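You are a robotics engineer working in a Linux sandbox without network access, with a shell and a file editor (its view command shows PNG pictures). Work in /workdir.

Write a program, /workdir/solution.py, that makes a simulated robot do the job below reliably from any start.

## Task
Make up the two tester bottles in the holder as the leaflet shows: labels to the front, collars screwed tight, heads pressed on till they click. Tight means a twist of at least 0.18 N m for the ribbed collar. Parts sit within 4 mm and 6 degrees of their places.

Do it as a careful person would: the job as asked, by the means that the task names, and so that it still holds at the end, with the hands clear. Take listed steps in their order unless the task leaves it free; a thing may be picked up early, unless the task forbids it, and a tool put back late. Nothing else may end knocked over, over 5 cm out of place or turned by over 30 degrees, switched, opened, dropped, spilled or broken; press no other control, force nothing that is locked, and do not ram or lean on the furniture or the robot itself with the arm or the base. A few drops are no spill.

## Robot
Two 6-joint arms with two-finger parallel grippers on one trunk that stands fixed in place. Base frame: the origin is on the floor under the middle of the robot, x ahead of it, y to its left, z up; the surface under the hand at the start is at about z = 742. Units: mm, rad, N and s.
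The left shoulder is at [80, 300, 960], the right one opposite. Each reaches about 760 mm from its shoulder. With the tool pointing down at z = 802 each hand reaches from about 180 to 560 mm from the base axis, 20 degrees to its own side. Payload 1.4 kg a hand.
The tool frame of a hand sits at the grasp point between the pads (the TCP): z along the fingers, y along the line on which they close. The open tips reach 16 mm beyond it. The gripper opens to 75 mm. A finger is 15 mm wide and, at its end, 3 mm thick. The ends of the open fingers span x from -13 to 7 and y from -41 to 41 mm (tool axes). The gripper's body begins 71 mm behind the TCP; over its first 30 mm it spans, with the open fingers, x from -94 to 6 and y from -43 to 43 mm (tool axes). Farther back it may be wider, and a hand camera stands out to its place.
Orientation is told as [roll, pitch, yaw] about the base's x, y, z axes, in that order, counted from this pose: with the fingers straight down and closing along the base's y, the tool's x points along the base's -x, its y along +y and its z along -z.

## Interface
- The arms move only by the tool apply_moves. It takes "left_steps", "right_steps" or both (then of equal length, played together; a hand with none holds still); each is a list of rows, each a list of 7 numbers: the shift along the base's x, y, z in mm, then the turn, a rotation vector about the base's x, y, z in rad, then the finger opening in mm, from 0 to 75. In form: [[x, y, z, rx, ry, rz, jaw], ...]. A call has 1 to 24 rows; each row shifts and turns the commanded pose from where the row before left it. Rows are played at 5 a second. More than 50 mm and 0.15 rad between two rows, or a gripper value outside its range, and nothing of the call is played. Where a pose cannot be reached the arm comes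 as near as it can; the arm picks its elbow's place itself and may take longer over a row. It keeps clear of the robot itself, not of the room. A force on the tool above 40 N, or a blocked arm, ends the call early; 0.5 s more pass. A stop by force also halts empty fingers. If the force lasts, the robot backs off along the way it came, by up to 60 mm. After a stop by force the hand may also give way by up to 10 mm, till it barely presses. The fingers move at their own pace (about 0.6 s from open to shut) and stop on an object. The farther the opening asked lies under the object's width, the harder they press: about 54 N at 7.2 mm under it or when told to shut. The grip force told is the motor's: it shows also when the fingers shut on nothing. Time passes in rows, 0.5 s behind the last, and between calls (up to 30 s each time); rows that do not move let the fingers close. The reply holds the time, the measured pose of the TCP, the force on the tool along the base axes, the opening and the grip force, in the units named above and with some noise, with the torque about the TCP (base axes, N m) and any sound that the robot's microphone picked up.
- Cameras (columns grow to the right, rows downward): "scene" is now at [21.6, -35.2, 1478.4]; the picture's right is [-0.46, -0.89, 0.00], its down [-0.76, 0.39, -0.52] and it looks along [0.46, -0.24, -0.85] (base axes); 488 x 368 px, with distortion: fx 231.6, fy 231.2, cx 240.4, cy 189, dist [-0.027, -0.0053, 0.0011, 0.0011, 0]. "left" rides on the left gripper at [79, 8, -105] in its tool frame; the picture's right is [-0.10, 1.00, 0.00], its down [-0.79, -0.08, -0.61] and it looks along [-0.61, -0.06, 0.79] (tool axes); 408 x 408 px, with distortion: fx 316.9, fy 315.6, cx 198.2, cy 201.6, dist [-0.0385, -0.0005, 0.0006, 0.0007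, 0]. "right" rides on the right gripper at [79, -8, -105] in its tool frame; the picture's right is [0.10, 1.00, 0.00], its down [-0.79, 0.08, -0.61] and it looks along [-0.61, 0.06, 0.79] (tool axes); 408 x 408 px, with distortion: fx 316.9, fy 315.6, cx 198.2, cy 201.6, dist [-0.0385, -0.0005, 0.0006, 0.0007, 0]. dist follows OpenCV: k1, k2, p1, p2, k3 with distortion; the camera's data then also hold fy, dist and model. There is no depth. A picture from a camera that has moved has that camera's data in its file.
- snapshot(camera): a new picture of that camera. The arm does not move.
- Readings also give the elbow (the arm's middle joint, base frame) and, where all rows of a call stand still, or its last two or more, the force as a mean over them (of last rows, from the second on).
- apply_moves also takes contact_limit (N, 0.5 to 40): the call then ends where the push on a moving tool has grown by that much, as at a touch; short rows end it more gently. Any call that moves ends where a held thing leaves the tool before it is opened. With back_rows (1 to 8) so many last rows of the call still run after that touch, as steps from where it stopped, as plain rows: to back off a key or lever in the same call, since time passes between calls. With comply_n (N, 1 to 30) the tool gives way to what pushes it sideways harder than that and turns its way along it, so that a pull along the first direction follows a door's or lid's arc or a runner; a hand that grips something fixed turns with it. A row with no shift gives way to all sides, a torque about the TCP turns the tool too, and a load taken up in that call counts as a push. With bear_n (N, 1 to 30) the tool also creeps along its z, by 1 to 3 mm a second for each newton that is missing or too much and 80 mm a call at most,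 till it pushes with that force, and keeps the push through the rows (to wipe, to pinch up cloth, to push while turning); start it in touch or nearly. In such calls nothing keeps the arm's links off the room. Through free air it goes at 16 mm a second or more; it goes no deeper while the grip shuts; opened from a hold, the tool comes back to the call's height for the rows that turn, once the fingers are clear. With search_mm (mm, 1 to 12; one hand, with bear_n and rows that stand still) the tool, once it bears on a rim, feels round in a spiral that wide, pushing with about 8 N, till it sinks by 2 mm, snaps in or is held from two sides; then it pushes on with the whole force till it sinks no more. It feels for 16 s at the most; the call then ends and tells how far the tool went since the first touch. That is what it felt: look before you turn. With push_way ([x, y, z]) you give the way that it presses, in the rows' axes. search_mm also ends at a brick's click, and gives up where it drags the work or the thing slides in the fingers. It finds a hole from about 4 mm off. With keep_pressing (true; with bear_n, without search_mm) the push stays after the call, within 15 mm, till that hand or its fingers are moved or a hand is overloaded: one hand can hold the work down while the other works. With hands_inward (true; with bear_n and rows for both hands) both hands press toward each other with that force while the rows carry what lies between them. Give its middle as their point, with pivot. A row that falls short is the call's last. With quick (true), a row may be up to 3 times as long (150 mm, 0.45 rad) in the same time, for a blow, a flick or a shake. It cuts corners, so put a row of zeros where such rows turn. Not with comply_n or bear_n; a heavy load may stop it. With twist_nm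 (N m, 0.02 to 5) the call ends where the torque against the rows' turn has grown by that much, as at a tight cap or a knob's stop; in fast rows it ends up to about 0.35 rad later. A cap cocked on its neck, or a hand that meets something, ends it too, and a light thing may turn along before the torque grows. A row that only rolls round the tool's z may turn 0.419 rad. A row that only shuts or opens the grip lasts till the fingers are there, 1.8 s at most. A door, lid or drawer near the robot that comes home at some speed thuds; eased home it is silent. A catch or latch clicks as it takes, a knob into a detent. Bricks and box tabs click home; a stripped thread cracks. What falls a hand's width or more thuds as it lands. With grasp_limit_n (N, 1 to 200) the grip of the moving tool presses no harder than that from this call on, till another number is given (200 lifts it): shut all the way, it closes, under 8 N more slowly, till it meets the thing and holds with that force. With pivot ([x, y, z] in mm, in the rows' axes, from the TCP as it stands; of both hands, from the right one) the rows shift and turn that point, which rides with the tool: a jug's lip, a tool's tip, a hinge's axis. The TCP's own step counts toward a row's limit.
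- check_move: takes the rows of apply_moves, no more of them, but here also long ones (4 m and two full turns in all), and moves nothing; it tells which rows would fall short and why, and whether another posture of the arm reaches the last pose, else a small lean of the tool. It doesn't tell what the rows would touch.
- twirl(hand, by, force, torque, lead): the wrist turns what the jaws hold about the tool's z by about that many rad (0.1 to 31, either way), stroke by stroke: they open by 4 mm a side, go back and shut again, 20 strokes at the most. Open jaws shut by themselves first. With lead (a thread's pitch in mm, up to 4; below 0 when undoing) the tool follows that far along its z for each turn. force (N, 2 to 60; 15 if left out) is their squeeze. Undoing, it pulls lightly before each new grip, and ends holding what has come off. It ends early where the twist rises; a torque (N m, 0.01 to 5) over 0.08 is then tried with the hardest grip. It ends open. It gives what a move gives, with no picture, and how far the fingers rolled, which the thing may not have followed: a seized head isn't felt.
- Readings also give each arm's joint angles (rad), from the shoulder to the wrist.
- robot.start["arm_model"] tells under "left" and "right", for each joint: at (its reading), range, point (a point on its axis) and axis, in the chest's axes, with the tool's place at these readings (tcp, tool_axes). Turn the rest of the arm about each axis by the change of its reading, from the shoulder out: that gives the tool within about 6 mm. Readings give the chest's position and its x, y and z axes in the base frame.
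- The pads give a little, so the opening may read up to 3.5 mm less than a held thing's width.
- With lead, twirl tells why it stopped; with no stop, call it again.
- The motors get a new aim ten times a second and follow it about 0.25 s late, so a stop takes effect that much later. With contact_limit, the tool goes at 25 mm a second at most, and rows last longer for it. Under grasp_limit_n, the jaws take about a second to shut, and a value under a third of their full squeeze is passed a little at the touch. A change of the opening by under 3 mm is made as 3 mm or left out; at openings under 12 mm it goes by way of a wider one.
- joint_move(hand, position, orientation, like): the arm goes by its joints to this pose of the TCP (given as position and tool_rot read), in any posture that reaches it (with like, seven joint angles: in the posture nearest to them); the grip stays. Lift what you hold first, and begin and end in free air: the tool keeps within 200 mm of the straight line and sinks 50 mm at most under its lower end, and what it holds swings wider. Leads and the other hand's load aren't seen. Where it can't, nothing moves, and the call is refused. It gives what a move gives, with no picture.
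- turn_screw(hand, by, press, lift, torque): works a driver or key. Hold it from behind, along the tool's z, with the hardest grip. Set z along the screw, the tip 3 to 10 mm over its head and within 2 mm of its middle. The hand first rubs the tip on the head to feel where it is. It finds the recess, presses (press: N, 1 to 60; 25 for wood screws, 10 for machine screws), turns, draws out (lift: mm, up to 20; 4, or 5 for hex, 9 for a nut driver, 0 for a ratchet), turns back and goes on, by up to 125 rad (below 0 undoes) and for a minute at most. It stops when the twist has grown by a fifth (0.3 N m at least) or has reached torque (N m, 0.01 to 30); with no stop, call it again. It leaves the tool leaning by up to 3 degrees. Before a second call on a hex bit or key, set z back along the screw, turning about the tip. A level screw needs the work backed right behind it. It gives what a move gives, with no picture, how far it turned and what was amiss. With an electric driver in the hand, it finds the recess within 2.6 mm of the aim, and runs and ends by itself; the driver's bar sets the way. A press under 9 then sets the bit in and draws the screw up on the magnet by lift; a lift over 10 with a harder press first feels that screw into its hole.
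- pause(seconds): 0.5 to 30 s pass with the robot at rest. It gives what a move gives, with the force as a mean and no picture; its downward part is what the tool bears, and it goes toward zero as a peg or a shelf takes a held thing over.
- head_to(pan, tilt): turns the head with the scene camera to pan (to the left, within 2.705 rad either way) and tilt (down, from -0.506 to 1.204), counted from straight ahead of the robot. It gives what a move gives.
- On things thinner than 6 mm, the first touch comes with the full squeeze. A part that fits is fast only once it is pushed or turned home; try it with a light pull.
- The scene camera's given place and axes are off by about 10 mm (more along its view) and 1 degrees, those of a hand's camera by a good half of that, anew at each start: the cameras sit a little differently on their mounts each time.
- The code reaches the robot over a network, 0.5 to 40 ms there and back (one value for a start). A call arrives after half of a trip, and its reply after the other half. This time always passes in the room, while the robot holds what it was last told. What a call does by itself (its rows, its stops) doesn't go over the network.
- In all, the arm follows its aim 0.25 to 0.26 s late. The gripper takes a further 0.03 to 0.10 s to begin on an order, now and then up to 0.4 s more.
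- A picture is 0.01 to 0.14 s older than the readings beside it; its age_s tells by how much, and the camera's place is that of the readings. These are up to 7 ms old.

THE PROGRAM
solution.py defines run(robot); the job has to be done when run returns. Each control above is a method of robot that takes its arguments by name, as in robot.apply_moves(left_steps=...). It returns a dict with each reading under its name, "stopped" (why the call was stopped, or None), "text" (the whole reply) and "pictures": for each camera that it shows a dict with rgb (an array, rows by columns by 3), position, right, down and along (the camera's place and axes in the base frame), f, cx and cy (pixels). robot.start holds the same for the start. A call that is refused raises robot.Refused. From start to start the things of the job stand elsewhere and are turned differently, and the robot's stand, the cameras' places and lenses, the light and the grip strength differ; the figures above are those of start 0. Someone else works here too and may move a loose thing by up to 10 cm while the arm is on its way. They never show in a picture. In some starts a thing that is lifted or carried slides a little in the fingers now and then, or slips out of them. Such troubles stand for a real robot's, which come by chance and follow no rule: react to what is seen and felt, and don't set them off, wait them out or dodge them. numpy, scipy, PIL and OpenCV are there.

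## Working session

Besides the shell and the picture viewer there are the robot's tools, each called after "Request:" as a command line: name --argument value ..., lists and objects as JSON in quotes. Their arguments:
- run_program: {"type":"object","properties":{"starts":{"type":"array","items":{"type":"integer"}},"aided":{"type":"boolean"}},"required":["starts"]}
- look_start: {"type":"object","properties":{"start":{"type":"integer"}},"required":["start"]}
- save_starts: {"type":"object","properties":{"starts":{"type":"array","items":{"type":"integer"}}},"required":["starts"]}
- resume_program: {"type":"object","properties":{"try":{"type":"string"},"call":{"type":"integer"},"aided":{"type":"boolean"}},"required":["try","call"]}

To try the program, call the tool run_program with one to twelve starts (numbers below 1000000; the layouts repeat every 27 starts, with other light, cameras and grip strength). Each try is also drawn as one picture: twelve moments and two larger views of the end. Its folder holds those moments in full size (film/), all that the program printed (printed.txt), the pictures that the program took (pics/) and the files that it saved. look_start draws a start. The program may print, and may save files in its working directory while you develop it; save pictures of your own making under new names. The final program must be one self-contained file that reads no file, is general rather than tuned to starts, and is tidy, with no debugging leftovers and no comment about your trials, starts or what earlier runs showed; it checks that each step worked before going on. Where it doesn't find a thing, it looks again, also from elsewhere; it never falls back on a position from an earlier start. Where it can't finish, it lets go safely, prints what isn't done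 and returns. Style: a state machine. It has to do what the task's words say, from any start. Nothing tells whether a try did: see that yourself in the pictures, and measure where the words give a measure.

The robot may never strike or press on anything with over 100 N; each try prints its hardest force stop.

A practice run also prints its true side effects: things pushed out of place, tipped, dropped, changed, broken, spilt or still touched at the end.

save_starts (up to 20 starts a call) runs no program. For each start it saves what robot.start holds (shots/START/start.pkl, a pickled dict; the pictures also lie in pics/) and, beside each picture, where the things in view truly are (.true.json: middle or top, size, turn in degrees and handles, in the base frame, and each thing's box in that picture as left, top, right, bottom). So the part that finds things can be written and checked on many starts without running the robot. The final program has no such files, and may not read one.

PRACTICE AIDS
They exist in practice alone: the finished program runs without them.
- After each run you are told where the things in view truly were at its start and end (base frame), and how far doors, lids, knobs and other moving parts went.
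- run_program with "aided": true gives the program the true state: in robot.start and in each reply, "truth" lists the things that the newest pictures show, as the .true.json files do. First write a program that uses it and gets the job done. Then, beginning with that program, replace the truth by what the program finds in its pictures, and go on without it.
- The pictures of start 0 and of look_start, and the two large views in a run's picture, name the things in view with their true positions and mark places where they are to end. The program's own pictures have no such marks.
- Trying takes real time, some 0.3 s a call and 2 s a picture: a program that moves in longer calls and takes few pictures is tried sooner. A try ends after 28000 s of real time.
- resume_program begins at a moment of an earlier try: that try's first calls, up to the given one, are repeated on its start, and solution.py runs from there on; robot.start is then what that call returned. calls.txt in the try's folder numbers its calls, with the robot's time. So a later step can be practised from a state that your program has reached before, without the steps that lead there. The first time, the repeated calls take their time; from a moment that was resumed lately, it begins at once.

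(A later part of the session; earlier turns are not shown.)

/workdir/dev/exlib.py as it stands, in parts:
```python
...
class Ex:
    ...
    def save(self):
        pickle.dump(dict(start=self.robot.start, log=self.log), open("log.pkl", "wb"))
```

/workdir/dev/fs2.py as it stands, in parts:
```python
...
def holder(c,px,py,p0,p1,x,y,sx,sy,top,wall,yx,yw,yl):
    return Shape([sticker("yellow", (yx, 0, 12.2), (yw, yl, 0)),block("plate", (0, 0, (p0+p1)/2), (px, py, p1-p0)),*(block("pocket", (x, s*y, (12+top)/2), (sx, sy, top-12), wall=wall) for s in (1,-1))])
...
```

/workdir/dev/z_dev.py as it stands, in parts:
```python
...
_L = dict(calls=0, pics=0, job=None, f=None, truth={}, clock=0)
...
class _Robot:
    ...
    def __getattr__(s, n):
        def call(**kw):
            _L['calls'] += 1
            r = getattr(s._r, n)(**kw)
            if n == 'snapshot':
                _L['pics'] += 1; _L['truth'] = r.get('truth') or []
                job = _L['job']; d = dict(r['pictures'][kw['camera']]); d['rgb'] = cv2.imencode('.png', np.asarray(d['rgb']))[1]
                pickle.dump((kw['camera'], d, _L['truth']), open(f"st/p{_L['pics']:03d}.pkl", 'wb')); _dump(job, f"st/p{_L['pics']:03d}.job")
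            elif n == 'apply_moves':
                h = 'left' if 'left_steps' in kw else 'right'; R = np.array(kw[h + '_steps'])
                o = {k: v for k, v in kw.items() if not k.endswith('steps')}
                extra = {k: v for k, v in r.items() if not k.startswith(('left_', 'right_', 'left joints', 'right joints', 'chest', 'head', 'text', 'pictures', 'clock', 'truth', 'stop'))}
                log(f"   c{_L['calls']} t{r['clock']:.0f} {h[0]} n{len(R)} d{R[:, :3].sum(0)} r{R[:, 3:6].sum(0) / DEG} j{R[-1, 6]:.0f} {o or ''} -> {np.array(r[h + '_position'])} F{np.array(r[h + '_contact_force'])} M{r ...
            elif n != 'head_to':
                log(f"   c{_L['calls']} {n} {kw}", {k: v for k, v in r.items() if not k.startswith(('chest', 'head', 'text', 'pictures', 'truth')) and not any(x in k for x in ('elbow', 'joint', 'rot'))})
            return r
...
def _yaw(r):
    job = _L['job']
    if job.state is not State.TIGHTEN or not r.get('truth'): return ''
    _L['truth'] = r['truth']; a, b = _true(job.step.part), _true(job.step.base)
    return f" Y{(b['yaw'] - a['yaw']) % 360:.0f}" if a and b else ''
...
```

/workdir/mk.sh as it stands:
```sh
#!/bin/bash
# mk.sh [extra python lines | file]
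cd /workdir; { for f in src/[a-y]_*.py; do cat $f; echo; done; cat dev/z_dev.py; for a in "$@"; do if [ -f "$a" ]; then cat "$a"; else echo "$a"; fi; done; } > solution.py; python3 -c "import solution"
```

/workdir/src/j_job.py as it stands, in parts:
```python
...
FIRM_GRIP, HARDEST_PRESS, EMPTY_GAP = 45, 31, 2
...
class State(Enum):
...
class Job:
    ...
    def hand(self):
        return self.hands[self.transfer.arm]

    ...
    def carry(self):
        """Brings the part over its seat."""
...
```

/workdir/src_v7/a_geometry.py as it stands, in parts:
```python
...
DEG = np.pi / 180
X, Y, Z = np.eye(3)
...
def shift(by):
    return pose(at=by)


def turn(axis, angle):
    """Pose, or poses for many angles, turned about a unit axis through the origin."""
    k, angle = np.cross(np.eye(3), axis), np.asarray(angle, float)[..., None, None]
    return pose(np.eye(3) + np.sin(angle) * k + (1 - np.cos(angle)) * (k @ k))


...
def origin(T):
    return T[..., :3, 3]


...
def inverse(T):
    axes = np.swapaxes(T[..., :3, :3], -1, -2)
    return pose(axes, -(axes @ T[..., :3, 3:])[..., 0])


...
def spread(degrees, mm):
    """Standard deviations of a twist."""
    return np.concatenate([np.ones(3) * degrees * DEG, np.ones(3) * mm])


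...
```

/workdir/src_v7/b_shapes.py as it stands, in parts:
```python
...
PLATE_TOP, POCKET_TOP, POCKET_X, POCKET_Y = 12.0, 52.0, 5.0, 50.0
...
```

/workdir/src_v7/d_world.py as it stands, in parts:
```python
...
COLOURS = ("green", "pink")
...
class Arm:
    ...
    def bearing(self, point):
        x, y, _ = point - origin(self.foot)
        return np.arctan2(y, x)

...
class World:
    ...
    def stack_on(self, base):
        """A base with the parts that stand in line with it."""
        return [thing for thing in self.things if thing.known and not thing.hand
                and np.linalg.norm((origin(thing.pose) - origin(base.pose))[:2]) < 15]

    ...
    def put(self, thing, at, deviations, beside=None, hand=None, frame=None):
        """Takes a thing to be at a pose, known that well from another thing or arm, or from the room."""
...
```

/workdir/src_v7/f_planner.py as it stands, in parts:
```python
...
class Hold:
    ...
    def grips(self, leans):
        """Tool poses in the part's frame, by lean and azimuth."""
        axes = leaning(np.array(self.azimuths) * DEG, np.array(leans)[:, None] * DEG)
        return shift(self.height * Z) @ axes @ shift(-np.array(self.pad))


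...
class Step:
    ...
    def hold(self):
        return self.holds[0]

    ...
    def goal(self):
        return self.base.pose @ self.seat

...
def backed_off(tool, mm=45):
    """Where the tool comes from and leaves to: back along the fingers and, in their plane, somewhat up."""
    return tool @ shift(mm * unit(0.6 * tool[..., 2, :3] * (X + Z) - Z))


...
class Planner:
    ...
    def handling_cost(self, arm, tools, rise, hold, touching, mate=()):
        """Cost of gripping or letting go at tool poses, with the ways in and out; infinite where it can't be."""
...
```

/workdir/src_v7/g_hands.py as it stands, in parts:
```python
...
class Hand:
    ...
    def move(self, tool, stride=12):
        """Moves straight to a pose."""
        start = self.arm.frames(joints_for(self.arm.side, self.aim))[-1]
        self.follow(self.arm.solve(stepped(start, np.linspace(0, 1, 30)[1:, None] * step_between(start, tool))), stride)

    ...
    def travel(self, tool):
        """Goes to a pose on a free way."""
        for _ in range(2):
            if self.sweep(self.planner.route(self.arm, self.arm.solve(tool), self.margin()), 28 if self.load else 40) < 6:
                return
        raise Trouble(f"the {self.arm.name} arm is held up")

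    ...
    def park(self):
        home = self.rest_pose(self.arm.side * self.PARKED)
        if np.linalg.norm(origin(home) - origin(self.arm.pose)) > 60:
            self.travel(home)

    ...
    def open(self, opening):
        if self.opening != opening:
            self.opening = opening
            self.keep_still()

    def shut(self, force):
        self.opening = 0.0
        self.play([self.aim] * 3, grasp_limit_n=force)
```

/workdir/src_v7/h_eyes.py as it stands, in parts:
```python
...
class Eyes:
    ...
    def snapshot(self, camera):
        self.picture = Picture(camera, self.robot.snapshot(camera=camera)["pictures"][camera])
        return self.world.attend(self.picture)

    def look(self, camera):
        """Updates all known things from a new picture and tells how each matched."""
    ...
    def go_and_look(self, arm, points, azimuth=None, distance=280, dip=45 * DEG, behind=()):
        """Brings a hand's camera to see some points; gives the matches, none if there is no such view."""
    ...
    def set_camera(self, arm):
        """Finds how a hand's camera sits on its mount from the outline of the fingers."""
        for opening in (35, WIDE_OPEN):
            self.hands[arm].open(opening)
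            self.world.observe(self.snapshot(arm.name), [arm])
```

View /tmp/m.png

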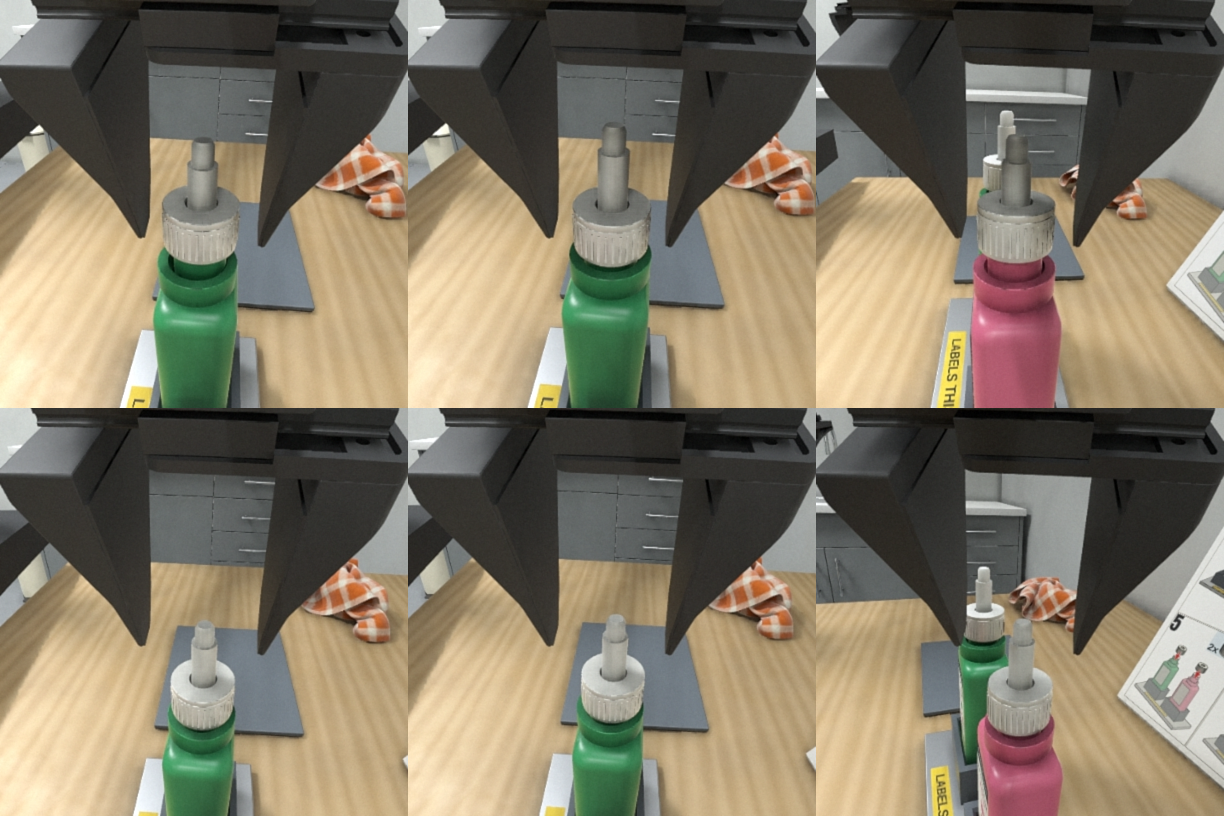

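```bash
cd /workdir && cat > dev/e18.py <<'P'
def EXPERIMENT(job):
    w=job.world
    for h in job.hands.values(): h.opening=h.arm.gap; h.opening=min(h.opening,75); job.eyes.set_camera(h.arm)
    job.eyes.snapshot('scene')
    T={x['name']:x for x in _L['truth']}; a,b=(np.array(T[c+' bottle']['centre']) for c in COLOURS)
    H=shift((a+b)/2-w.bottles[0].shape.middle[2]*Z)@turn(Z,np.arctan2(-(a-b)[0],(a-b)[1]))@shift((-POCKET_X,0,-PLATE_TOP))
    w.put(w.table,shift(origin(H)*Z),spread(0,(0,0,1))); w.put(w.holder,H,spread((0,0,1),(1,1,.1)),w.table)
    w.put(w.pump_board,H@shift((30,-256,0)),spread((0,0,4),(10,10,.1)),w.table)
    for s in job.steps: w.put(s.part,s.goal,spread((.2,.2,1),(.7,.7,.3)),s.base,frame=s.goal)
    job.eyes.look('scene')
    for i in (6,7):
        step=job.step=job.steps[i]; job.state=State.TIGHTEN
        al=shift(origin(step.goal))@step.hold.grips(range(10,41,10)).reshape(-1,4,4)
        al=al[np.abs(al[:,:3,1]@step.goal[:3,0])<.1]
        C={a:job.planner.handling_cost(a,al,0,step.hold,w.stack_on(step.base)) for a in job.hands}
        arm=min(C,key=lambda a:C[a].min()); hand=job.hands[arm]; g=inverse(step.goal)@al[C[arm].argmin()]
        g=turn(Z,np.arctan(g[0,1]/g[1,1]))@g
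        mid=carry(w.holder.pose,80*Z)
        for aside,d in ((0,400),(-.5,280),(.5,280)): job.eyes.go_and_look(arm,mid,arm.bearing(mid)+aside,d,behind=[w.holder,*w.bottles])
        at=lambda d: step.goal@turn(Z,d*DEG)@g
        hand.open(step.hold.opening); hand.travel(backed_off(at(6),80)); job.eyes.look(arm.name); hand.move(backed_off(at(6),30)); job.eyes.look(arm.name); hand.move(at(6)); job.eyes.look(arm.name)
        hand.move(at(6)); Y=lambda:int(_yaw(hand.reply)[2:]); M=lambda:hand.reply[arm.name+'_moment'][2]
        y0,m0=Y(),M(); hand.shut(FIRM_GRIP); o=[]
        for d in np.arange(6,-10.1,-1):
            hand.move(at(d),8); o.append(f"{M():.2f}@{(Y()-y0+180)%360-180}")
            if M()>.5: break
        print(COLOURS[i-6],'free',m0,'| Nm@deg',' '.join(o))
        hand.open(step.hold.opening); hand.move(at(0)); hand.move(backed_off(at(0),80)); hand.park()
P
./mk.sh dev/e18.py
```

```text
(no output)
```

Request:
resume_program --try "046_start223" --call 547 --aided true

```text
start 223: the program crashed; ended at 784 s after 0 calls; force stops 1, the hardest at 40 N; side effects: none; picture: runs/047_start223/film.png
truly, at the start (base frame, mm): green bottle middle [517.0, -28.0, 830.0], turned -110.0 degrees; green neck ring middle [439.0, 117.0, 755.0], turned 18.0 degrees; pump middle [421.0, -430.0, 855.0], turned -104.0 degrees; pink bottle middle [552.0, 66.0, 830.0], turned -110.0 degrees; pink neck ring middle [441.0, -22.0, 756.0], turned -74.0 degrees; pump middle [404.0, -498.0, 855.0], turned -104.0 degrees; ribbed collar middle [346.0, -367.0, 760.0], turned -104.0 degrees; pump head middle [322.0, -468.0, 761.0], turned -83.0 degrees; ribbed collar middle [334.0, -417.0, 760.0], turned -104.0 degrees; pump head middle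 [297.0, -511.0, 761.0], turned -104.0 degrees; pump board middle [366.0, -452.0, 826.0], turned -104.0 degrees; bottle holder middle [398.0, -197.0, 768.0], turned -104.0 degrees; bottle board middle [497.0, 33.0, 746.0], turned -110.0 degrees
truly, at the end (base frame, mm): green bottle middle [414.0, -150.0, 834.0], turned -104.0 degrees; green neck ring middle [415.0, -151.0, 888.0], turned 62.0 degrees; pink bottle middle [390.0, -248.0, 834.0], turned -104.0 degrees; pink neck ring middle [389.0, -248.0, 888.0], turned -112.0 degrees; ribbed collar middle [390.0, -248.0, 909.0], turned -67.0 degrees; pump head middle [402.0, -147.0, 954.0], turned -104.0 degrees; ribbed collar middle [414.0, -150.0, 909.0], turned -57.0 degrees; pump head middle [378.0, -244.0, 953.0], turned -104.0 degrees; pump board middle [366.0, -452.0, 826.0], turned -104.0 degrees
Traceback (most recent call last):
  File "solution.py", line 2419, in run
    else: job = Job(robot)
                ~~~^^^^^^^
  File "solution.py", line 1865, in __init__
    self.robot, self.world = robot, World(robot.start)
                                    ~~~~~^^^^^^^^^^^^^
  File "solution.py", line 728, in __init__
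    self.arms = {name: Arm(self, name, start) for name in ("left", "right")}
                       ~~~^^^^^^^^^^^^^^^^^^^
  File "solution.py", line 634, in __init__
    self.read_mount = inverse(self.read_pose) @ Picture(name, start["pictures"][name]).read_pose
                                                              ~~~~~~~~~~~~~~~~~^^^^^^
KeyError: 'left'
```

```bash
cd /workdir && cat >> dev/e18.py <<'P'
_run=run
def run(robot):
    robot.start['pictures']={c:robot.snapshot(camera=c)['pictures'][c] for c in ('left','right')}
    _run(robot)
P
./mk.sh dev/e18.py
```

```text
(no output)
```

Request:
resume_program --try "046_start223" --call 547 --aided true

```text
start 223: the program ran to its end; ended at 876 s after 84 calls; force stops 0; side effects: none; picture: runs/048_start223/film.png
truly, at the start (base frame, mm): green bottle middle [517.0, -28.0, 830.0], turned -110.0 degrees; green neck ring middle [439.0, 117.0, 755.0], turned 18.0 degrees; pump middle [421.0, -430.0, 855.0], turned -104.0 degrees; pink bottle middle [552.0, 66.0, 830.0], turned -110.0 degrees; pink neck ring middle [441.0, -22.0, 756.0], turned -74.0 degrees; pump middle [404.0, -498.0, 855.0], turned -104.0 degrees; ribbed collar middle [346.0, -367.0, 760.0], turned -104.0 degrees; pump head middle [322.0, -468.0, 761.0], turned -83.0 degrees; ribbed collar middle [334.0, -417.0, 760.0], turned -104.0 degrees; pump head middle [297.0, -511.0, 761.0], turned -104.0 degrees; pump board middle [366.0, -452.0, 826.0], turned -104.0 degrees; bottle holder middle [398.0, -197.0, 768.0], turned -104.0 degrees; bottle board middle [497.0, 33.0, 746.0], turned -110.0 degrees
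truly, at the end (base frame, mm): green bottle middle [415.0, -150.0, 834.0], turned -106.0 degrees; green neck ring middle [415.0, -151.0, 888.0], turned 60.0 degrees; pink bottle middle [391.0, -248.0, 834.0], turned -105.0 degrees; pink neck ring middle [390.0, -247.0, 888.0], turned -114.0 degrees; ribbed collar middle [391.0, -248.0, 909.0], turned -82.0 degrees; pump head middle [403.0, -147.0, 954.0], turned -105.0 degrees; ribbed collar middle [415.0, -150.0, 909.0], turned -58.0 degrees; pump head middle [379.0, -243.0, 953.0], turned -106.0 degrees; pump board middle [366.0, -452.0, 826.0], turned -104.0 degrees; teal t-shirt middle [530.0, -708.0, 770.0], its own corners (two of the hem, then the upper outer ends) [[586.0, -740.0, 744.0], [579.0, -649.0, 744.0], [557.0, -615.0, 743.0], [553.0, -798.0, 743.0]], the middle of its top edge [438.0, -663.0, 744.0], 20% lying open
green free 0.0 | Nm@deg 0.02@0 0.01@0 0.03@0 0.25@0 0.40@0 0.46@0 0.47@0 0.42@0 0.46@0 0.41@0 0.37@0 0.26@0 0.26@0 0.29@0 0.38@0 0.57@0
pink free 0.03 | Nm@deg 0.01@0 0.07@0 -0.01@1 0.02@1 0.06@2 0.14@3 0.11@4 0.19@5 0.20@6 0.18@7 0.18@7 0.23@9 0.27@10 0.30@10 0.33@12 0.36@12 0.41@14
```

```bash
cd /workdir && cat > solution.py <<'P'
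def run(robot):
    r=robot.snapshot(camera='right')
    print([(x['name'],x['yaw']) for x in r['truth'] if x['name'] in('ribbed collar','pink bottle','green bottle')])
    print(robot.start['text'][:900])
P
sed -n 452,480p runs/046_start223/calls.txt | tr '\n' ';' | sed 's/apply_moves//g'
```

```text
452 655.2 s ;453 656.9 s ;454 661.3 s ;455 662.4 s ;456 665.3 s ;457 667.1 s ;458 668.3 s ;459 669.4 s ;460 670.3 s ;461 672.0 s ;462 673.3 s ;463 674.4 s ;464 675.3 s ;465 677.0 s ;466 678.9 s ;467 680.0 s ;468 681.0 s ;469 682.7 s ;470 684.2 s ;471 685.4 s ;472 686.3 s ;473 688.2 s ;474 689.4 s ;475 690.5 s ;476 692.2 s ;477 692.2 s snapshot;478 692.5 s snapshot;479 694.2 s ;480 696.6 s ;
```

Request:
resume_program --try "046_start223" --call 474 --aided true

```text
start 223: the program ran to its end; ended at 689 s after 1 calls; force stops 1, the hardest at 40 N; side effects: tester collar1 is still touched; picture: runs/049_start223/film.png
truly, at the start (base frame, mm): green bottle middle [517.0, -28.0, 830.0], turned -110.0 degrees; green neck ring middle [439.0, 117.0, 755.0], turned 18.0 degrees; pump middle [421.0, -430.0, 855.0], turned -104.0 degrees; pink bottle middle [552.0, 66.0, 830.0], turned -110.0 degrees; pink neck ring middle [441.0, -22.0, 756.0], turned -74.0 degrees; pump middle [404.0, -498.0, 855.0], turned -104.0 degrees; ribbed collar middle [346.0, -367.0, 760.0], turned -104.0 degrees; pump head middle [322.0, -468.0, 761.0], turned -83.0 degrees; ribbed collar middle [334.0, -417.0, 760.0], turned -104.0 degrees; pump head middle [297.0, -511.0, 761.0], turned -104.0 degrees; pump board middle [366.0, -452.0, 826.0], turned -104.0 degrees; bottle holder middle [398.0, -197.0, 768.0], turned -104.0 degrees; bottle board middle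 [497.0, 33.0, 746.0], turned -110.0 degrees
truly, at the end (base frame, mm): green bottle middle [415.0, -151.0, 834.0], turned -106.0 degrees; green neck ring middle [415.0, -151.0, 888.0], turned 60.0 degrees; pump middle [415.0, -151.0, 859.0], turned -48.0 degrees; pink bottle middle [390.0, -248.0, 835.0], turned -105.0 degrees; pink neck ring middle [389.0, -247.0, 889.0], turned -114.0 degrees; pump middle [389.0, -248.0, 860.0], turned -59.0 degrees; ribbed collar middle [390.0, -248.0, 910.0], turned -85.0 degrees; pump head middle [322.0, -468.0, 761.0], turned -83.0 degrees; ribbed collar middle [415.0, -151.0, 909.0], turned -59.0 degrees; pump head middle [297.0, -511.0, 761.0], turned -104.0 degrees; bottle holder middle [398.0, -198.0, 768.0], turned -104.0 degrees; pump board middle [366.0, -452.0, 826.0], turned -104.0 degrees; bottle board middle [497.0, 33.0, 746.0], turned -110.0 degrees; tester leaflet middle [743.0, -180.0, 875.0], turned -108.0 degrees
[('green bottle', -106.0), ('pink bottle', -105.0), ('ribbed collar', -85.0), ('ribbed collar', -59.0)]
clock: 689.4
left_position: [220.0, 500.0, 1034.3]
left_tool_rot: [0.019, -0.208, 0.871]
left_contact_force: [0.4, 0.1, 0.5]
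left_moment: [-0.01, 0.04, 0.01]
left_finger_gap: 74.9
left_finger_force: 0.1
left_joint angles: [-0.883, -0.065, 0.0, 1.655, 1.342, 1.588, -0.012]
left_elbow: [62.0, 302.0, 1223.1]
right_position: [386.3, -251.8, 913.5]
right_tool_rot: [0.058, -0.489, 0.953]
right_contact_force: [-2.5, 0.6, 0.3]
right_moment: [-0.01, 0.03, 0.0]
right_finger_gap: 29.9
right_finger_force: 40.0
right_joint angles: [0.035, 0.113, 0.0, 1.979, 0.784, 1.152, -0.874]
right_elbow: [110.1, -298.0, 1222.0]
right joints allow a turn about the tool's z of: [3.142, -1.047]
chest position: [-0.0, 0.1, 960.0]
chest axes: [[1.0, 0.0, 0.0], [0.0, 1.0, 0.0], [0.0, 0.0, 1.0]]
head pan, tilt: [0.0, 1.002]
stops so far: 1, the hardest at 40 N
stopped in row 4 (right hand): the torque grew by the amount
```

```bash
cd /workdir && cat > dev/xl.py <<'P'
import numpy as np
class X:
    def __init__(s,robot,h='right',b='pink bottle'): s.r,s.h,s.b,s.j=robot,h,b,0; s.last=robot.snapshot(camera=h)
    def Y(s):
        T=s.last['truth'];b=next(x for x in T if x['name']==s.b);near=lambda n:min((x for x in T if x['name'].endswith(n)),key=lambda x:np.linalg.norm(np.subtract(x['centre'],b['centre'])[:2]))
        return f"Y{(b['yaw']-near('collar')['yaw'])%360:.0f} b{b['yaw']:.0f} z{b['centre'][2]:.0f} t{b.get('tilt')} r{near('ring')['yaw']:.0f} p{near('pump')['yaw']:.0f}"
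    def go(s,tag,rows=2,j=None,d=(0,)*6,**k):
        if j is not None: s.j=j
        r=s.last=s.r.apply_moves(**{s.h+'_steps':[[*d,s.j]]*rows},**k)
        print(tag,s.Y(),'g',r[s.h+'_finger_gap'],r[s.h+'_finger_force'],r[s.h+'_contact_force'],r[s.h+'_moment'][2],r.get('heard') or '',(r['stopped'] or '')[:16])
P
{ cat dev/xl.py; cat <<'P'
def run(robot):
    x=X(robot);print(x.Y())
    x.go('open',j=48); x.go('wait',10); x.go('up',5,d=(-2,-3,8,0,0,0))
    for i in range(4): x.last=robot.pause(seconds=25); print(x.Y())
P
} > solution.py; cat dev/ys10.py
```

```text
import re,sys,glob,numpy as np
def series(d):
    out=[]; cur=None
    for l in open(d+'/log.txt'):
        if l.startswith('=='):
            cur=[]; prev=None
            if 'TIGHTEN' in l: out.append((l.split()[2],cur))
            continue
        m=re.match(r"   c(\d+) t\d+ (\w) n(\d+) d\[(.*?)\] r\[(.*?)\] j(\d+) (.*?)-> \[(.*?)\] F\[(.*?)\] M\[(.*?)\] g(\S+)/(\S+) .* Y(\d+)",l)
        if not m: continue
        r=np.array(m[5].split(),float)
        kind='s' if 'grasp' in m[7] else 't' if 'twist' in m[7] else 'o' if not np.any(np.array(m[4].split(),float)) and not np.any(r) else 'm'
        y=int(m[13]); dy=0 if prev is None else (y-prev+180)%360-180; prev=y
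        if kind=='s': cur.append(dict(arm=m[2],s=dy,t=0,o=0,back=np.nan,stop=False,row=0,f=float(m[12])))
        elif not cur: continue
        elif kind=='t':
            k=re.search(r'stopped in row (\d+)',l); cur[-1]['t']+=dy; cur[-1]['stop']='torque grew' in l; cur[-1]['row']+=int(k[1]) if k else int(m[3])
        elif kind=='o': cur[-1]['o']=dy
        elif np.isnan(cur[-1]['back']): cur[-1]['back']=r[2]
    return out
if __name__=='__main__':
  for r in sys.argv[1:]:
    a,b=r.split('_')
    for st,S in series(f'/workdir/runs/{a}_start{b}'):
        if S: print(r,st,S[0]['arm'],S[-1]['f'],' '.join(f"{x['back']:.0f}/{x['t']}" for x in S if x['stop']))
```

Request:
resume_program --try "046_start223" --call 474 --aided true

```text
start 223: the program ran to its end; ended at 797 s after 8 calls; force stops 0; side effects: none; picture: runs/050_start223/film.png
truly, at the start (base frame, mm): green bottle middle [517.0, -28.0, 830.0], turned -110.0 degrees; green neck ring middle [439.0, 117.0, 755.0], turned 18.0 degrees; pump middle [421.0, -430.0, 855.0], turned -104.0 degrees; pink bottle middle [552.0, 66.0, 830.0], turned -110.0 degrees; pink neck ring middle [441.0, -22.0, 756.0], turned -74.0 degrees; pump middle [404.0, -498.0, 855.0], turned -104.0 degrees; ribbed collar middle [346.0, -367.0, 760.0], turned -104.0 degrees; pump head middle [322.0, -468.0, 761.0], turned -83.0 degrees; ribbed collar middle [334.0, -417.0, 760.0], turned -104.0 degrees; pump head middle [297.0, -511.0, 761.0], turned -104.0 degrees; pump board middle [366.0, -452.0, 826.0], turned -104.0 degrees; bottle holder middle [398.0, -197.0, 768.0], turned -104.0 degrees; bottle board middle [497.0, 33.0, 746.0], turned -110.0 degrees
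truly, at the end (base frame, mm): green bottle middle [415.0, -151.0, 834.0], turned -106.0 degrees; green neck ring middle [415.0, -151.0, 888.0], turned 60.0 degrees; pump middle [415.0, -151.0, 859.0], turned -48.0 degrees; pink bottle middle [391.0, -248.0, 834.0], turned -104.0 degrees; pink neck ring middle [390.0, -248.0, 888.0], turned -112.0 degrees; pump middle [391.0, -248.0, 859.0], turned -48.0 degrees; ribbed collar middle [391.0, -248.0, 909.0], turned -68.0 degrees; pump head middle [322.0, -468.0, 761.0], turned -83.0 degrees; ribbed collar middle [415.0, -151.0, 909.0], turned -59.0 degrees; pump head middle [297.0, -511.0, 761.0], turned -104.0 degrees; bottle holder middle [398.0, -198.0, 768.0], turned -104.0 degrees; pump board middle [366.0, -452.0, 826.0], turned -104.0 degrees; bottle board middle [497.0, 33.0, 746.0], turned -110.0 degrees; tester leaflet middle [743.0, -180.0, 875.0], turned -108.0 degrees
Y340 b-105 z835 t0 r-114 p-59
open Y324 b-104 z834 t0 r-112 p-48 g 48.1 0.0 [-1.6, 0.8, -0.8] 0.05  
wait Y324 b-104 z834 t0 r-112 p-48 g 48.1 0.1 [-2.4, 0.5, 0.0] 0.0  
up Y324 b-104 z834 t0 r-112 p-48 g 48.1 0.1 [1.7, 0.6, -2.1] -0.04  
Y324 b-104 z834 t0 r-112 p-48
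Y324 b-104 z834 t0 r-112 p-48
Y324 b-104 z834 t0 r-112 p-48
Y324 b-104 z834 t0 r-112 p-48
```

```bash
cd /workdir && { cat dev/xl.py; cat <<'P'
def run(robot):
    x=X(robot);print(x.Y())
    x.go('still',5)
    for f in (30,20,12,6,3,1): x.go(f'lim{f}',3,grasp_limit_n=f)
    for j in (33,36,48): x.go(f'j{j}',j=j)
    x.go('shut',3,j=0,grasp_limit_n=45); x.go('open',j=48)
P
} > solution.py; cat > dev/ys14.py <<'P'
import re,glob,numpy as np,collections
rows=[]
for d in sorted(glob.glob('/workdir/runs/0*_start*/log.txt')):
    if not 32<=int(d.split('/')[-2][:3])<=42: continue
    on=False
    for l in open(d):
        if l.startswith('=='): on='TIGHTEN' in l; prev=None; gaps=[]; st=False; continue
        m=on and re.match(r"   c(\d+) t\d+ (\w) n(\d+) d\[(.*?)\] r\[(.*?)\] j(\d+) (.*?)-> \[(.*?)\] F\[(.*?)\] M\[(.*?)\] g(\S+)/(\S+) .* Y(\d+)",l)
        if not m: continue
        kind='s' if 'grasp' in m[7] else 't' if 'twist' in m[7] else 'o' if not np.any(np.array(m[4].split()+m[5].split(),float)) else 'm'
        c=dict(k=kind,y=int(m[13]),g=float(m[11]),p=np.array(m[8].split(),float),F=np.array(m[9].split(),float),M=np.array(eval(m[10])),stop='torque grew' in l,arm=m[2])
        if kind in 'st': gaps.append(c['g'])
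        if prev and kind=='o' and prev['stop']: rows.append(((c['y']-prev['y']+180)%360-180,prev['g']-np.max(gaps),prev['g'],*prev['F'],*prev['M'],*(c['p']-prev['p']),np.linalg.norm((c['p']-prev['p'])[:2]),prev['y']%30,prev['arm']=='l'))
        prev=c
R=np.array(rows,float);pop=R[:,0]<-4;print(len(R),pop.sum())
for i,n in enumerate('dgap gap Fx Fy Fz Mx My Mz dx dy dz dxy'.split(),1):
    e=np.percentile(R[:,i],[4,12,30,70,88,96]);b=np.digitize(R[:,i],e);print(n,e.round(2),' '.join(f'{pop[b==k].sum()}/{(b==k).sum()}' for k in range(7)))
P
python3 dev/ys14.py
```

```text
1397 86
dgap [-1.2 -1.1 -0.9 -0.2  0.   0. ] 3/23 5/56 10/274 48/619 6/123 0/0 14/302
gap [29.9  30.   30.1  30.8  31.05 31.2 ] 2/10 3/65 18/298 35/508 23/348 3/93 2/75
Fx [-4.3 -3.5 -2.7 -1.2  1.3  2.3] 2/51 1/99 9/250 25/569 27/253 15/113 7/62
Fy [-1.92 -1.4  -0.7   1.2   3.    4.1 ] 3/56 1/91 17/263 39/558 19/259 7/111 0/59
Fz [-1.2 -0.7 -0.3  0.3  0.8  1.9] 1/47 4/116 14/221 31/517 17/307 8/130 11/59
Mx [-0.06 -0.04 -0.02  0.02  0.04  0.06] 4/56 5/108 12/199 35/585 16/247 10/132 4/70
My [-0.06 -0.05 -0.03  0.    0.05  0.09] 0/54 2/54 10/240 27/510 24/353 13/125 10/61
Mz [-0.03 -0.01  0.01  0.04  0.07  0.1 ] 2/50 7/112 13/226 34/515 16/314 10/110 4/70
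dx [-0.5 -0.3 -0.2  0.1  0.4  0.7] 8/44 8/108 7/151 35/625 12/283 6/119 10/67
dy [-0.9 -0.5 -0.2  0.1  0.3  0.5] 1/55 7/91 20/258 21/564 18/260 12/111 7/58
dz [-0.8 -0.5 -0.2  0.1  0.4  0.7] 5/52 2/45 18/297 34/511 11/321 8/110 8/61
dxy [0.   0.1  0.22 0.5  0.82 1.14] 0/0 9/166 10/253 33/555 19/254 6/113 9/56
```

Request:
resume_program --try "046_start223" --call 474 --aided true

```text
start 223: the program ran to its end; ended at 703 s after 13 calls; force stops 0; side effects: none; picture: runs/051_start223/film.png
truly, at the start (base frame, mm): green bottle middle [517.0, -28.0, 830.0], turned -110.0 degrees; green neck ring middle [439.0, 117.0, 755.0], turned 18.0 degrees; pump middle [421.0, -430.0, 855.0], turned -104.0 degrees; pink bottle middle [552.0, 66.0, 830.0], turned -110.0 degrees; pink neck ring middle [441.0, -22.0, 756.0], turned -74.0 degrees; pump middle [404.0, -498.0, 855.0], turned -104.0 degrees; ribbed collar middle [346.0, -367.0, 760.0], turned -104.0 degrees; pump head middle [322.0, -468.0, 761.0], turned -83.0 degrees; ribbed collar middle [334.0, -417.0, 760.0], turned -104.0 degrees; pump head middle [297.0, -511.0, 761.0], turned -104.0 degrees; pump board middle [366.0, -452.0, 826.0], turned -104.0 degrees; bottle holder middle [398.0, -197.0, 768.0], turned -104.0 degrees; bottle board middle [497.0, 33.0, 746.0], turned -110.0 degrees
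truly, at the end (base frame, mm): green bottle middle [415.0, -151.0, 834.0], turned -106.0 degrees; green neck ring middle [415.0, -151.0, 888.0], turned 60.0 degrees; pump middle [415.0, -151.0, 859.0], turned -48.0 degrees; pink bottle middle [391.0, -248.0, 834.0], turned -105.0 degrees; pink neck ring middle [390.0, -247.0, 888.0], turned -115.0 degrees; pump middle [390.0, -248.0, 859.0], turned -59.0 degrees; ribbed collar middle [391.0, -248.0, 909.0], turned -85.0 degrees; pump head middle [322.0, -468.0, 761.0], turned -83.0 degrees; ribbed collar middle [415.0, -151.0, 909.0], turned -59.0 degrees; pump head middle [297.0, -511.0, 761.0], turned -104.0 degrees; bottle holder middle [398.0, -198.0, 768.0], turned -104.0 degrees; pump board middle [366.0, -452.0, 826.0], turned -104.0 degrees; bottle board middle [497.0, 33.0, 746.0], turned -110.0 degrees; tester leaflet middle [743.0, -180.0, 875.0], turned -108.0 degrees
Y340 b-105 z835 t0 r-114 p-59
still Y340 b-105 z835 t0 r-114 p-59 g 29.9 40.1 [-1.3, 0.9, -0.2] 0.06  
lim30 Y340 b-105 z835 t0 r-115 p-59 g 30.2 30.8 [-2.1, 0.4, 0.7] 0.03  
lim20 Y340 b-105 z835 t0 r-115 p-59 g 30.2 18.8 [0.1, 0.4, -0.2] -0.03  
lim12 Y340 b-106 z835 t0 r-115 p-60 g 30.4 12.8 [2.5, -0.7, -0.1] 0.0  
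lim6 Y341 b-105 z835 t0 r-115 p-60 g 30.4 5.9 [0.1, 0.6, -0.2] -0.02  
lim3 Y341 b-105 z835 t0 r-115 p-60 g 30.4 6.3 [0.9, 0.4, -0.5] 0.04  
lim1 Y340 b-105 z835 t0 r-115 p-60 g 30.4 5.5 [0.4, 1.1, 0.3] -0.04  
j33 Y340 b-105 z834 t0 r-115 p-59 g 33.3 0.1 [0.9, -0.2, -0.3] -0.01  
j36 Y340 b-105 z834 t0 r-115 p-59 g 36.4 0.0 [0.1, -0.1, -0.2] -0.01  
j48 Y340 b-105 z834 t0 r-115 p-59 g 48.4 0.1 [0.8, -0.4, -0.7] -0.01  
shut Y340 b-105 z834 t0 r-115 p-59 g 30.2 40.6 [0.6, 0.5, -0.2] -0.01  
open Y340 b-105 z834 t0 r-115 p-59 g 48.1 0.0 [0.0, 0.8, -0.8] -0.01
```

```bash
cd /workdir && cat > dev/ys15.py <<'P'
import re,glob,numpy as np,collections
def load(lo=32,hi=42):
  A=[]
  for d in sorted(glob.glob('/workdir/runs/0*_start*/log.txt')):
    if not lo<=int(d.split('/')[-2][:3])<=hi: continue
    on=False
    for l in open(d):
        if l.startswith('=='):
            on='TIGHTEN' in l; prev=None; S=[]
            if on: A.append((d.split('/')[-2],l.split()[2],S))
            continue
        m=on and re.match(r"   c(\d+) t\d+ (\w) n(\d+) d\[(.*?)\] r\[(.*?)\] j(\d+) (.*?)-> \[(.*?)\] F\[(.*?)\] M\[(.*?)\] g(\S+)/(\S+) .* Y(\d+)",l)
        if not m: continue
        kind='s' if 'grasp' in m[7] else 't' if 'twist' in m[7] else 'o' if not np.any(np.array(m[4].split()+m[5].split(),float)) else 'm'
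        y=int(m[13]);dy=0 if prev is None else (y-prev['y']+180)%360-180
        prev=dict(k=kind,y=y,dy=dy,th=(prev['th'] if prev else -720)+dy,g=float(m[11]),f=float(m[12]),stop='torque grew' in l,c=int(m[1]));S.append(prev)
  return [a for a in A if a[2] and a[2][-1]['th']>-100]
if __name__=='__main__':
  A=load();print(len(A))
  H=lambda v:sorted(collections.Counter(v).items())
  print('first stop',H(next(x['th'] for x in S if x['stop'])//3*3 for _,_,S in A if any(x['stop'] for x in S)))
  print('final',H(S[-1]['th']//3*3 for _,_,S in A))
  for k in 'som':
    print(k,'free',H(int(np.clip(x['dy'],-8,8)) for _,_,S in A for x in S if x['k']==k and -650<x['th']<-30))
    print(k,'tight',H(int(np.clip(x['dy'],-8,8)) for _,_,S in A for x in S if x['k']==k and x['th']-x['dy']>0))
  for k in 'so':
    C=collections.defaultdict(list)
    for _,_,S in A:
        for x in S:
            if x['k']==k and x['th']-x['dy']>0: C[min((x['th']-x['dy'])//4*4,48)].append(x)
    print(k,'; '.join(f"{t}: {sum(x['dy']<-4 for x in v)}/{len(v)}" for t,v in sorted(C.items())))
    print('  after',H(x['th']//3*3 for v in C.values() for x in v if x['dy']<-4))
P
python3 dev/ys15.py
```

```text
167
first stop [(9, 2), (12, 110), (15, 42), (18, 9), (21, 1), (24, 1), (27, 1), (33, 1)]
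final [(-36, 1), (-9, 1), (9, 4), (12, 14), (15, 47), (18, 50), (21, 15), (24, 7), (27, 3), (30, 8), (33, 2), (36, 2), (39, 2), (42, 4), (45, 1), (48, 1), (51, 1), (54, 3), (57, 1)]
s free [(-1, 105), (0, 782), (1, 115), (2, 1)]
s tight [(-8, 116), (-7, 25), (-6, 34), (-5, 18), (-4, 20), (-3, 9), (-2, 7), (-1, 94), (0, 982), (1, 81), (3, 1)]
o free [(-8, 1), (-1, 137), (0, 762), (1, 101), (2, 2)]
o tight [(-8, 78), (-7, 7), (-6, 7), (-5, 1), (-4, 3), (-1, 173), (0, 1164), (1, 96)]
m free [(0, 1003)]
m tight [(0, 1407), (1, 3), (2, 1), (6, 1), (7, 1), (8, 4)]
s 0: 1/9; 4: 6/16; 8: 49/181; 12: 82/480; 16: 29/355; 20: 6/88; 24: 2/28; 28: 5/22; 32: 0/59; 36: 4/43; 40: 3/21; 44: 1/29; 48: 5/56
  after [(-27, 1), (-21, 1), (-18, 2), (-15, 6), (-12, 2), (-9, 10), (-6, 8), (-3, 14), (0, 23), (3, 50), (6, 33), (9, 18), (12, 5), (15, 3), (18, 2), (21, 2), (24, 2), (27, 3), (30, 2), (33, 2), (42, 1), (45, 1), (48, 1), (57, 1)]
o 0: 0/1; 8: 28/189; 12: 42/518; 16: 15/424; 20: 4/107; 24: 1/35; 28: 1/31; 32: 1/64; 36: 0/42; 40: 0/21; 44: 1/35; 48: 0/62
  after [(-57, 1), (-30, 1), (-24, 1), (-21, 1), (-18, 5), (-15, 3), (-12, 11), (-9, 16), (-6, 8), (-3, 10), (0, 5), (3, 12), (6, 8), (9, 7), (12, 3), (24, 1)]
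```

```bash
cd /workdir && for f in $(grep -l '^@@' runs/*/log.txt); do echo $f; python3 - $f <<'P'
import sys,re,collections
C=collections.defaultdict(lambda:[0,0]);p=None
for l in open(sys.argv[1]):
    m=re.match(r'@@ (.*?) Y(\d+)',l)
    if m:
        y=int(m[2])
        if p is not None: C[m[1]][1]+=1;C[m[1]][0]+=(y-p+180)%360-180<-4
        p=y
print(dict(C))
P
done; cd dev; python3 - <<'P'
from ys15 import *
A=load()
# clustering: pop rate at an opening by how many pops the same collar had in the 4 events before
C=collections.defaultdict(lambda:[0,0]);G=collections.defaultdict(lambda:[0,0]);F=collections.defaultdict(lambda:[0,0])
for _,_,S in A:
    E=[x for x in S if x['k'] in 'so' and x['th']-x['dy']>0]
    for i,x in enumerate(E):
        if x['k']=='o':
            q=0
            while q<i and E[i-1-q]['dy']>-3: q+=1
            c=C[min(q//2*2,10)];c[1]+=1;c[0]+=x['dy']<-4
            if i: c=F[int(E[i-1]['f']//2*2)];c[1]+=1;c[0]+=x['dy']<-4
print(sorted(C.items()));print(sorted(F.items()))
P
```

```text
runs/030_start25/log.txt
{'A twist': [0, 46], 'A open': [1, 46], 'A back': [0, 46], 'A shut': [1, 45], 'B touch': [0, 40], 'B shut': [0, 40], 'B twist': [0, 40], 'B relax': [0, 40], 'B open': [0, 40], 'B back': [0, 40], 'C shut': [1, 20], 'C open': [0, 20], 'C back': [0, 20]}
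runs/031_start25/log.txt
{'A undo': [32, 32], 'A twist': [0, 32], 'A open': [2, 32], 'B touch': [1, 32], 'B shut': [0, 32], 'B undo': [32, 32], 'B twist': [0, 32], 'B relax': [0, 32], 'B open': [0, 32], 'D touch': [0, 32], 'D shut': [0, 32], 'D undo': [32, 32], 'D twist': [0, 32], 'D relax': [0, 32], 'D open': [0, 32], 'A shut': [1, 31]}
runs/033_start1/log.txt
{'W shut': [0, 19], 'W twist': [0, 19], 'W open': [0, 19], 'A0 back': [0, 8], 'A shut': [0, 17], 'A undo': [4, 4], 'A twist': [0, 17], 'A open': [0, 17], 'C0 back': [0, 14], 'C shut': [0, 19], 'C twist': [0, 19], 'C centre': [0, 19], 'C open': [0, 19], 'W1 back': [0, 7], 'W0 back': [0, 11], 'A1 back': [0, 9], 'W undo': [2, 2], 'C undo': [7, 7], 'T1 back': [0, 7], 'T shut': [0, 9], 'T twist': [0, 9], 'T open': [0, 9], 'C1 back': [0, 5], 'T0 back': [0, 2]}
runs/033_start13/log.txt
{'W shut': [0, 18], 'W twist': [0, 18], 'W open': [0, 18], 'A0 back': [0, 12], 'A shut': [0, 21], 'A twist': [0, 21], 'A open': [0, 21], 'A1 back': [0, 9], 'A undo': [4, 4], 'C1 back': [0, 8], 'C shut': [0, 16], 'C twist': [0, 16], 'C centre': [0, 16], 'C open': [0, 16], 'C0 back': [0, 8], 'W0 back': [0, 7], 'C undo': [1, 1], 'T0 back': [0, 7], 'T shut': [0, 9], 'T twist': [0, 9], 'T open': [0, 9], 'W1 back': [0, 10], 'W undo': [4, 5], 'T1 back': [0, 2]}
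runs/033_start15/log.txt
{'C shut': [0, 10], 'C twist': [0, 10], 'C centre': [0, 10], 'C open': [0, 10], 'A1 back': [0, 9], 'A shut': [1, 13], 'A twist': [0, 13], 'A open': [1, 13], 'W1 back': [0, 12], 'W shut': [1, 24], 'W undo': [5, 5], 'W twist': [0, 24], 'W open': [0, 24], 'W0 back': [0, 12], 'T0 back': [0, 8], 'T shut': [1, 17], 'T twist': [0, 17], 'T open': [3, 17], 'T1 back': [0, 9], 'T undo': [2, 2], 'A0 back': [0, 4], 'A undo': [2, 3], 'C1 back': [0, 6], 'C undo': [1, 1], 'C0 back': [0, 3]}
runs/033_start18/log.txt
{'T shut': [0, 16], 'T twist': [0, 16], 'T open': [1, 16], 'C1 back': [0, 6], 'C shut': [0, 14], 'C twist': [0, 14], 'C centre': [0, 14], 'C open': [0, 14], 'W1 back': [0, 9], 'W shut': [0, 17], 'W twist': [0, 17], 'W open': [0, 17], 'T0 back': [0, 6], 'W0 back': [0, 8], 'W undo': [1, 10], 'T1 back': [0, 9], 'T undo': [0, 7], 'A0 back': [0, 11], 'A shut': [0, 17], 'A undo': [0, 13], 'A twist': [0, 17], 'A open': [1, 17], 'C0 back': [0, 8], 'C undo': [0, 8], 'A1 back': [0, 6]}
runs/033_start20/log.txt
{'W shut': [0, 18], 'W twist': [0, 18], 'W open': [2, 18], 'A1 back': [0, 12], 'A shut': [0, 15], 'A twist': [0, 15], 'A open': [0, 15], 'C1 back': [0, 7], 'C shut': [0, 15], 'C undo': [2, 2], 'C twist': [0, 15], 'C centre': [0, 15], 'C open': [0, 15], 'C0 back': [0, 8], 'W1 back': [0, 12], 'W undo': [4, 4], 'T0 back': [0, 8], 'T shut': [1, 16], 'T twist': [0, 16], 'T open': [0, 16], 'W0 back': [0, 5], 'A0 back': [0, 3], 'T1 back': [0, 8], 'A undo': [1, 1], 'T undo': [1, 1]}
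runs/033_start22/log.txt
{'T shut': [0, 19], 'T twist': [0, 19], 'T open': [0, 19], 'W0 back': [0, 7], 'W shut': [1, 16], 'W twist': [0, 16], 'W open': [0, 16], 'W1 back': [0, 9], 'C0 back': [0, 7], 'C shut': [2, 12], 'C twist': [0, 12], 'C centre': [0, 12], 'C open': [1, 12], 'A1 back': [0, 10], 'A shut': [0, 17], 'A twist': [0, 17], 'A open': [0, 17], 'T1 back': [0, 10], 'A0 back': [0, 7], 'T0 back': [0, 8], 'T undo': [2, 2], 'A undo': [1, 1], 'W undo': [1, 1], 'C1 back': [0, 5]}
runs/033_start25/log.txt
{'C shut': [1, 13], 'C twist': [0, 13], 'C centre': [0, 13], 'C open': [1, 13], 'T1 back': [0, 10], 'T shut': [0, 17], 'T twist': [0, 17], 'T open': [2, 17], 'C1 back': [0, 8], 'A0 back': [0, 8], 'A shut': [3, 16], 'A twist': [0, 16], 'A open': [6, 16], 'T0 back': [0, 7], 'W1 back': [0, 13], 'W shut': [2, 18], 'W twist': [0, 18], 'W open': [3, 18], 'W0 back': [0, 5], 'W undo': [2, 6], 'A1 back': [0, 8], 'T undo': [0, 4], 'C undo': [0, 2], 'A undo': [1, 3], 'C0 back': [0, 4]}
runs/033_start26/log.txt
{'C shut': [0, 14], 'C twist': [0, 14], 'C centre': [0, 14], 'C open': [0, 14], 'W1 back': [0, 9], 'W shut': [0, 20], 'W twist': [0, 20], 'W open': [0, 20], 'W0 back': [0, 11], 'C0 back': [0, 6], 'A1 back': [0, 8], 'A shut': [0, 15], 'A twist': [0, 15], 'A open': [0, 15], 'A0 back': [0, 7], 'W undo': [3, 5], 'C1 back': [0, 7], 'T1 back': [0, 10], 'T shut': [0, 15], 'T twist': [0, 15], 'T open': [0, 15], 'T0 back': [0, 5], 'T undo': [1, 3], 'A undo': [2, 5], 'C undo': [0, 2]}
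[(0, [77, 472]), (2, [4, 246]), (4, [3, 172]), (6, [5, 193]), (8, [2, 107]), (10, [2, 339])]
[(0, [6, 155]), (6, [3, 31]), (8, [4, 75]), (10, [0, 1]), (36, [0, 1]), (38, [1, 64]), (40, [25, 468]), (42, [14, 316]), (44, [9, 165]), (48, [2, 56]), (50, [0, 54])]
```

```bash
cd /workdir && python3 - <<'P'
from PIL import Image
import glob
W=Image.new('RGB',(1440,400))
for i,(f,c) in enumerate((('221/pics/340_right.png',(201,230)),('221/pics/519_right.png',(204,228)),('221/pics/667_right.png',(200,228)))):
    im=Image.open('/workdir/runs/046_start'+f).rotate(180).crop((c[0]-48,c[1]-40,c[0]+48,c[1]+40)).resize((480,400),Image.BICUBIC);W.paste(im,(480*i,0))
W.save('/tmp/m.png')
P
sed -n 1,64p src/c_vision.py
```

```text
# -------------------------------------------------------------------------------------- vision

OPPONENTS = np.array([[1 / 3, 1 / 3, 1 / 3], [-0.5, 1, -0.5], [0.5, 0, -0.5]], np.float32)


def sample(image, pixels):
    flat = pixels.reshape(len(pixels), -1, 2).astype(np.float32)
    values = cv2.remap(image, flat, None, cv2.INTER_LINEAR, borderMode=cv2.BORDER_REPLICATE)
    return values.reshape(pixels.shape[:-1] + image.shape[2:])


class Picture:
    """One picture with its lens; points and rays are in the camera's frame."""

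    def __init__(self, camera, data):
        self.camera = camera
        left, _, right = np.linalg.svd(np.column_stack([data["right"], data["down"], data["along"]]))
        self.read_pose = pose(left @ right, data["position"])
        self.focal = np.array([data["f"], data.get("fy", data["f"])])
        self.centre = np.array([data["cx"], data["cy"]])
        self.distortion = np.array(data.get("dist", np.zeros(5)), float)
        self.size = np.array(data["rgb"].shape[1::-1])
        self.colour = cv2.GaussianBlur(np.asarray(data["rgb"], np.float32), (0, 0), 0.7)
        self.tone = np.log(self.colour + 12) @ OPPONENTS.T

    def distort(self, flat):
        k1, k2, p1, p2, k3 = self.distortion
        x, y = flat[..., 0], flat[..., 1]
        r2 = np.minimum(x * x + y * y, 3.0)
        scale = 1 + r2 * (k1 + r2 * (k2 + r2 * k3))
        return np.stack([x * scale + 2 * p1 * x * y + p2 * (r2 + 2 * x * x),
                         y * scale + 2 * p2 * x * y + p1 * (r2 + 2 * y * y)], -1)

    def project(self, points):
        flat = np.clip(points[..., :2] / np.maximum(points[..., 2:], 1e-3), -9, 9)
        return self.distort(flat) * self.focal + self.centre

    def rays(self, pixels):
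        flat = wanted = (pixels - self.centre) / self.focal
        for _ in range(6):
            flat = flat + wanted - self.distort(flat)
        return unit(np.concatenate([flat, np.ones_like(flat[..., :1])], -1))

    def shows(self, pixels, border=4):
        return np.all((pixels > border) & (pixels < self.size - 1 - border), -1)


def cast(bodies, eye, rays, shrink=0.0):
    """What each ray meets among (shape, pose) bodies: distance, paint, normal, and body and solid number."""
    depth, normal = np.full(len(rays), np.inf), np.zeros((len(rays), 3))
    paint, source = np.zeros(len(rays), int), np.full((len(rays), 2), -1)
    for body, (shape, T) in enumerate(bodies):
        local_eye, local_rays = carry(inverse(T), eye), rays @ T[:3, :3]
        enter, leave, _, _ = ray_span(shape.box, local_eye, local_rays)
        near = np.flatnonzero((enter < leave) & (leave > 0) & (enter < depth))
        for number, solid in enumerate(shape.solids if len(near) else ()):
            reach, facing = solid.hit(local_eye, local_rays[near], shrink)
            closer = reach < depth[near]
            rows = near[closer]
            depth[rows], normal[rows] = reach[closer], facing[closer] @ T[:3, :3].T
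            paint[rows], source[rows] = PAINT[solid.paint], (body, number)
    return depth, paint, normal, source
```

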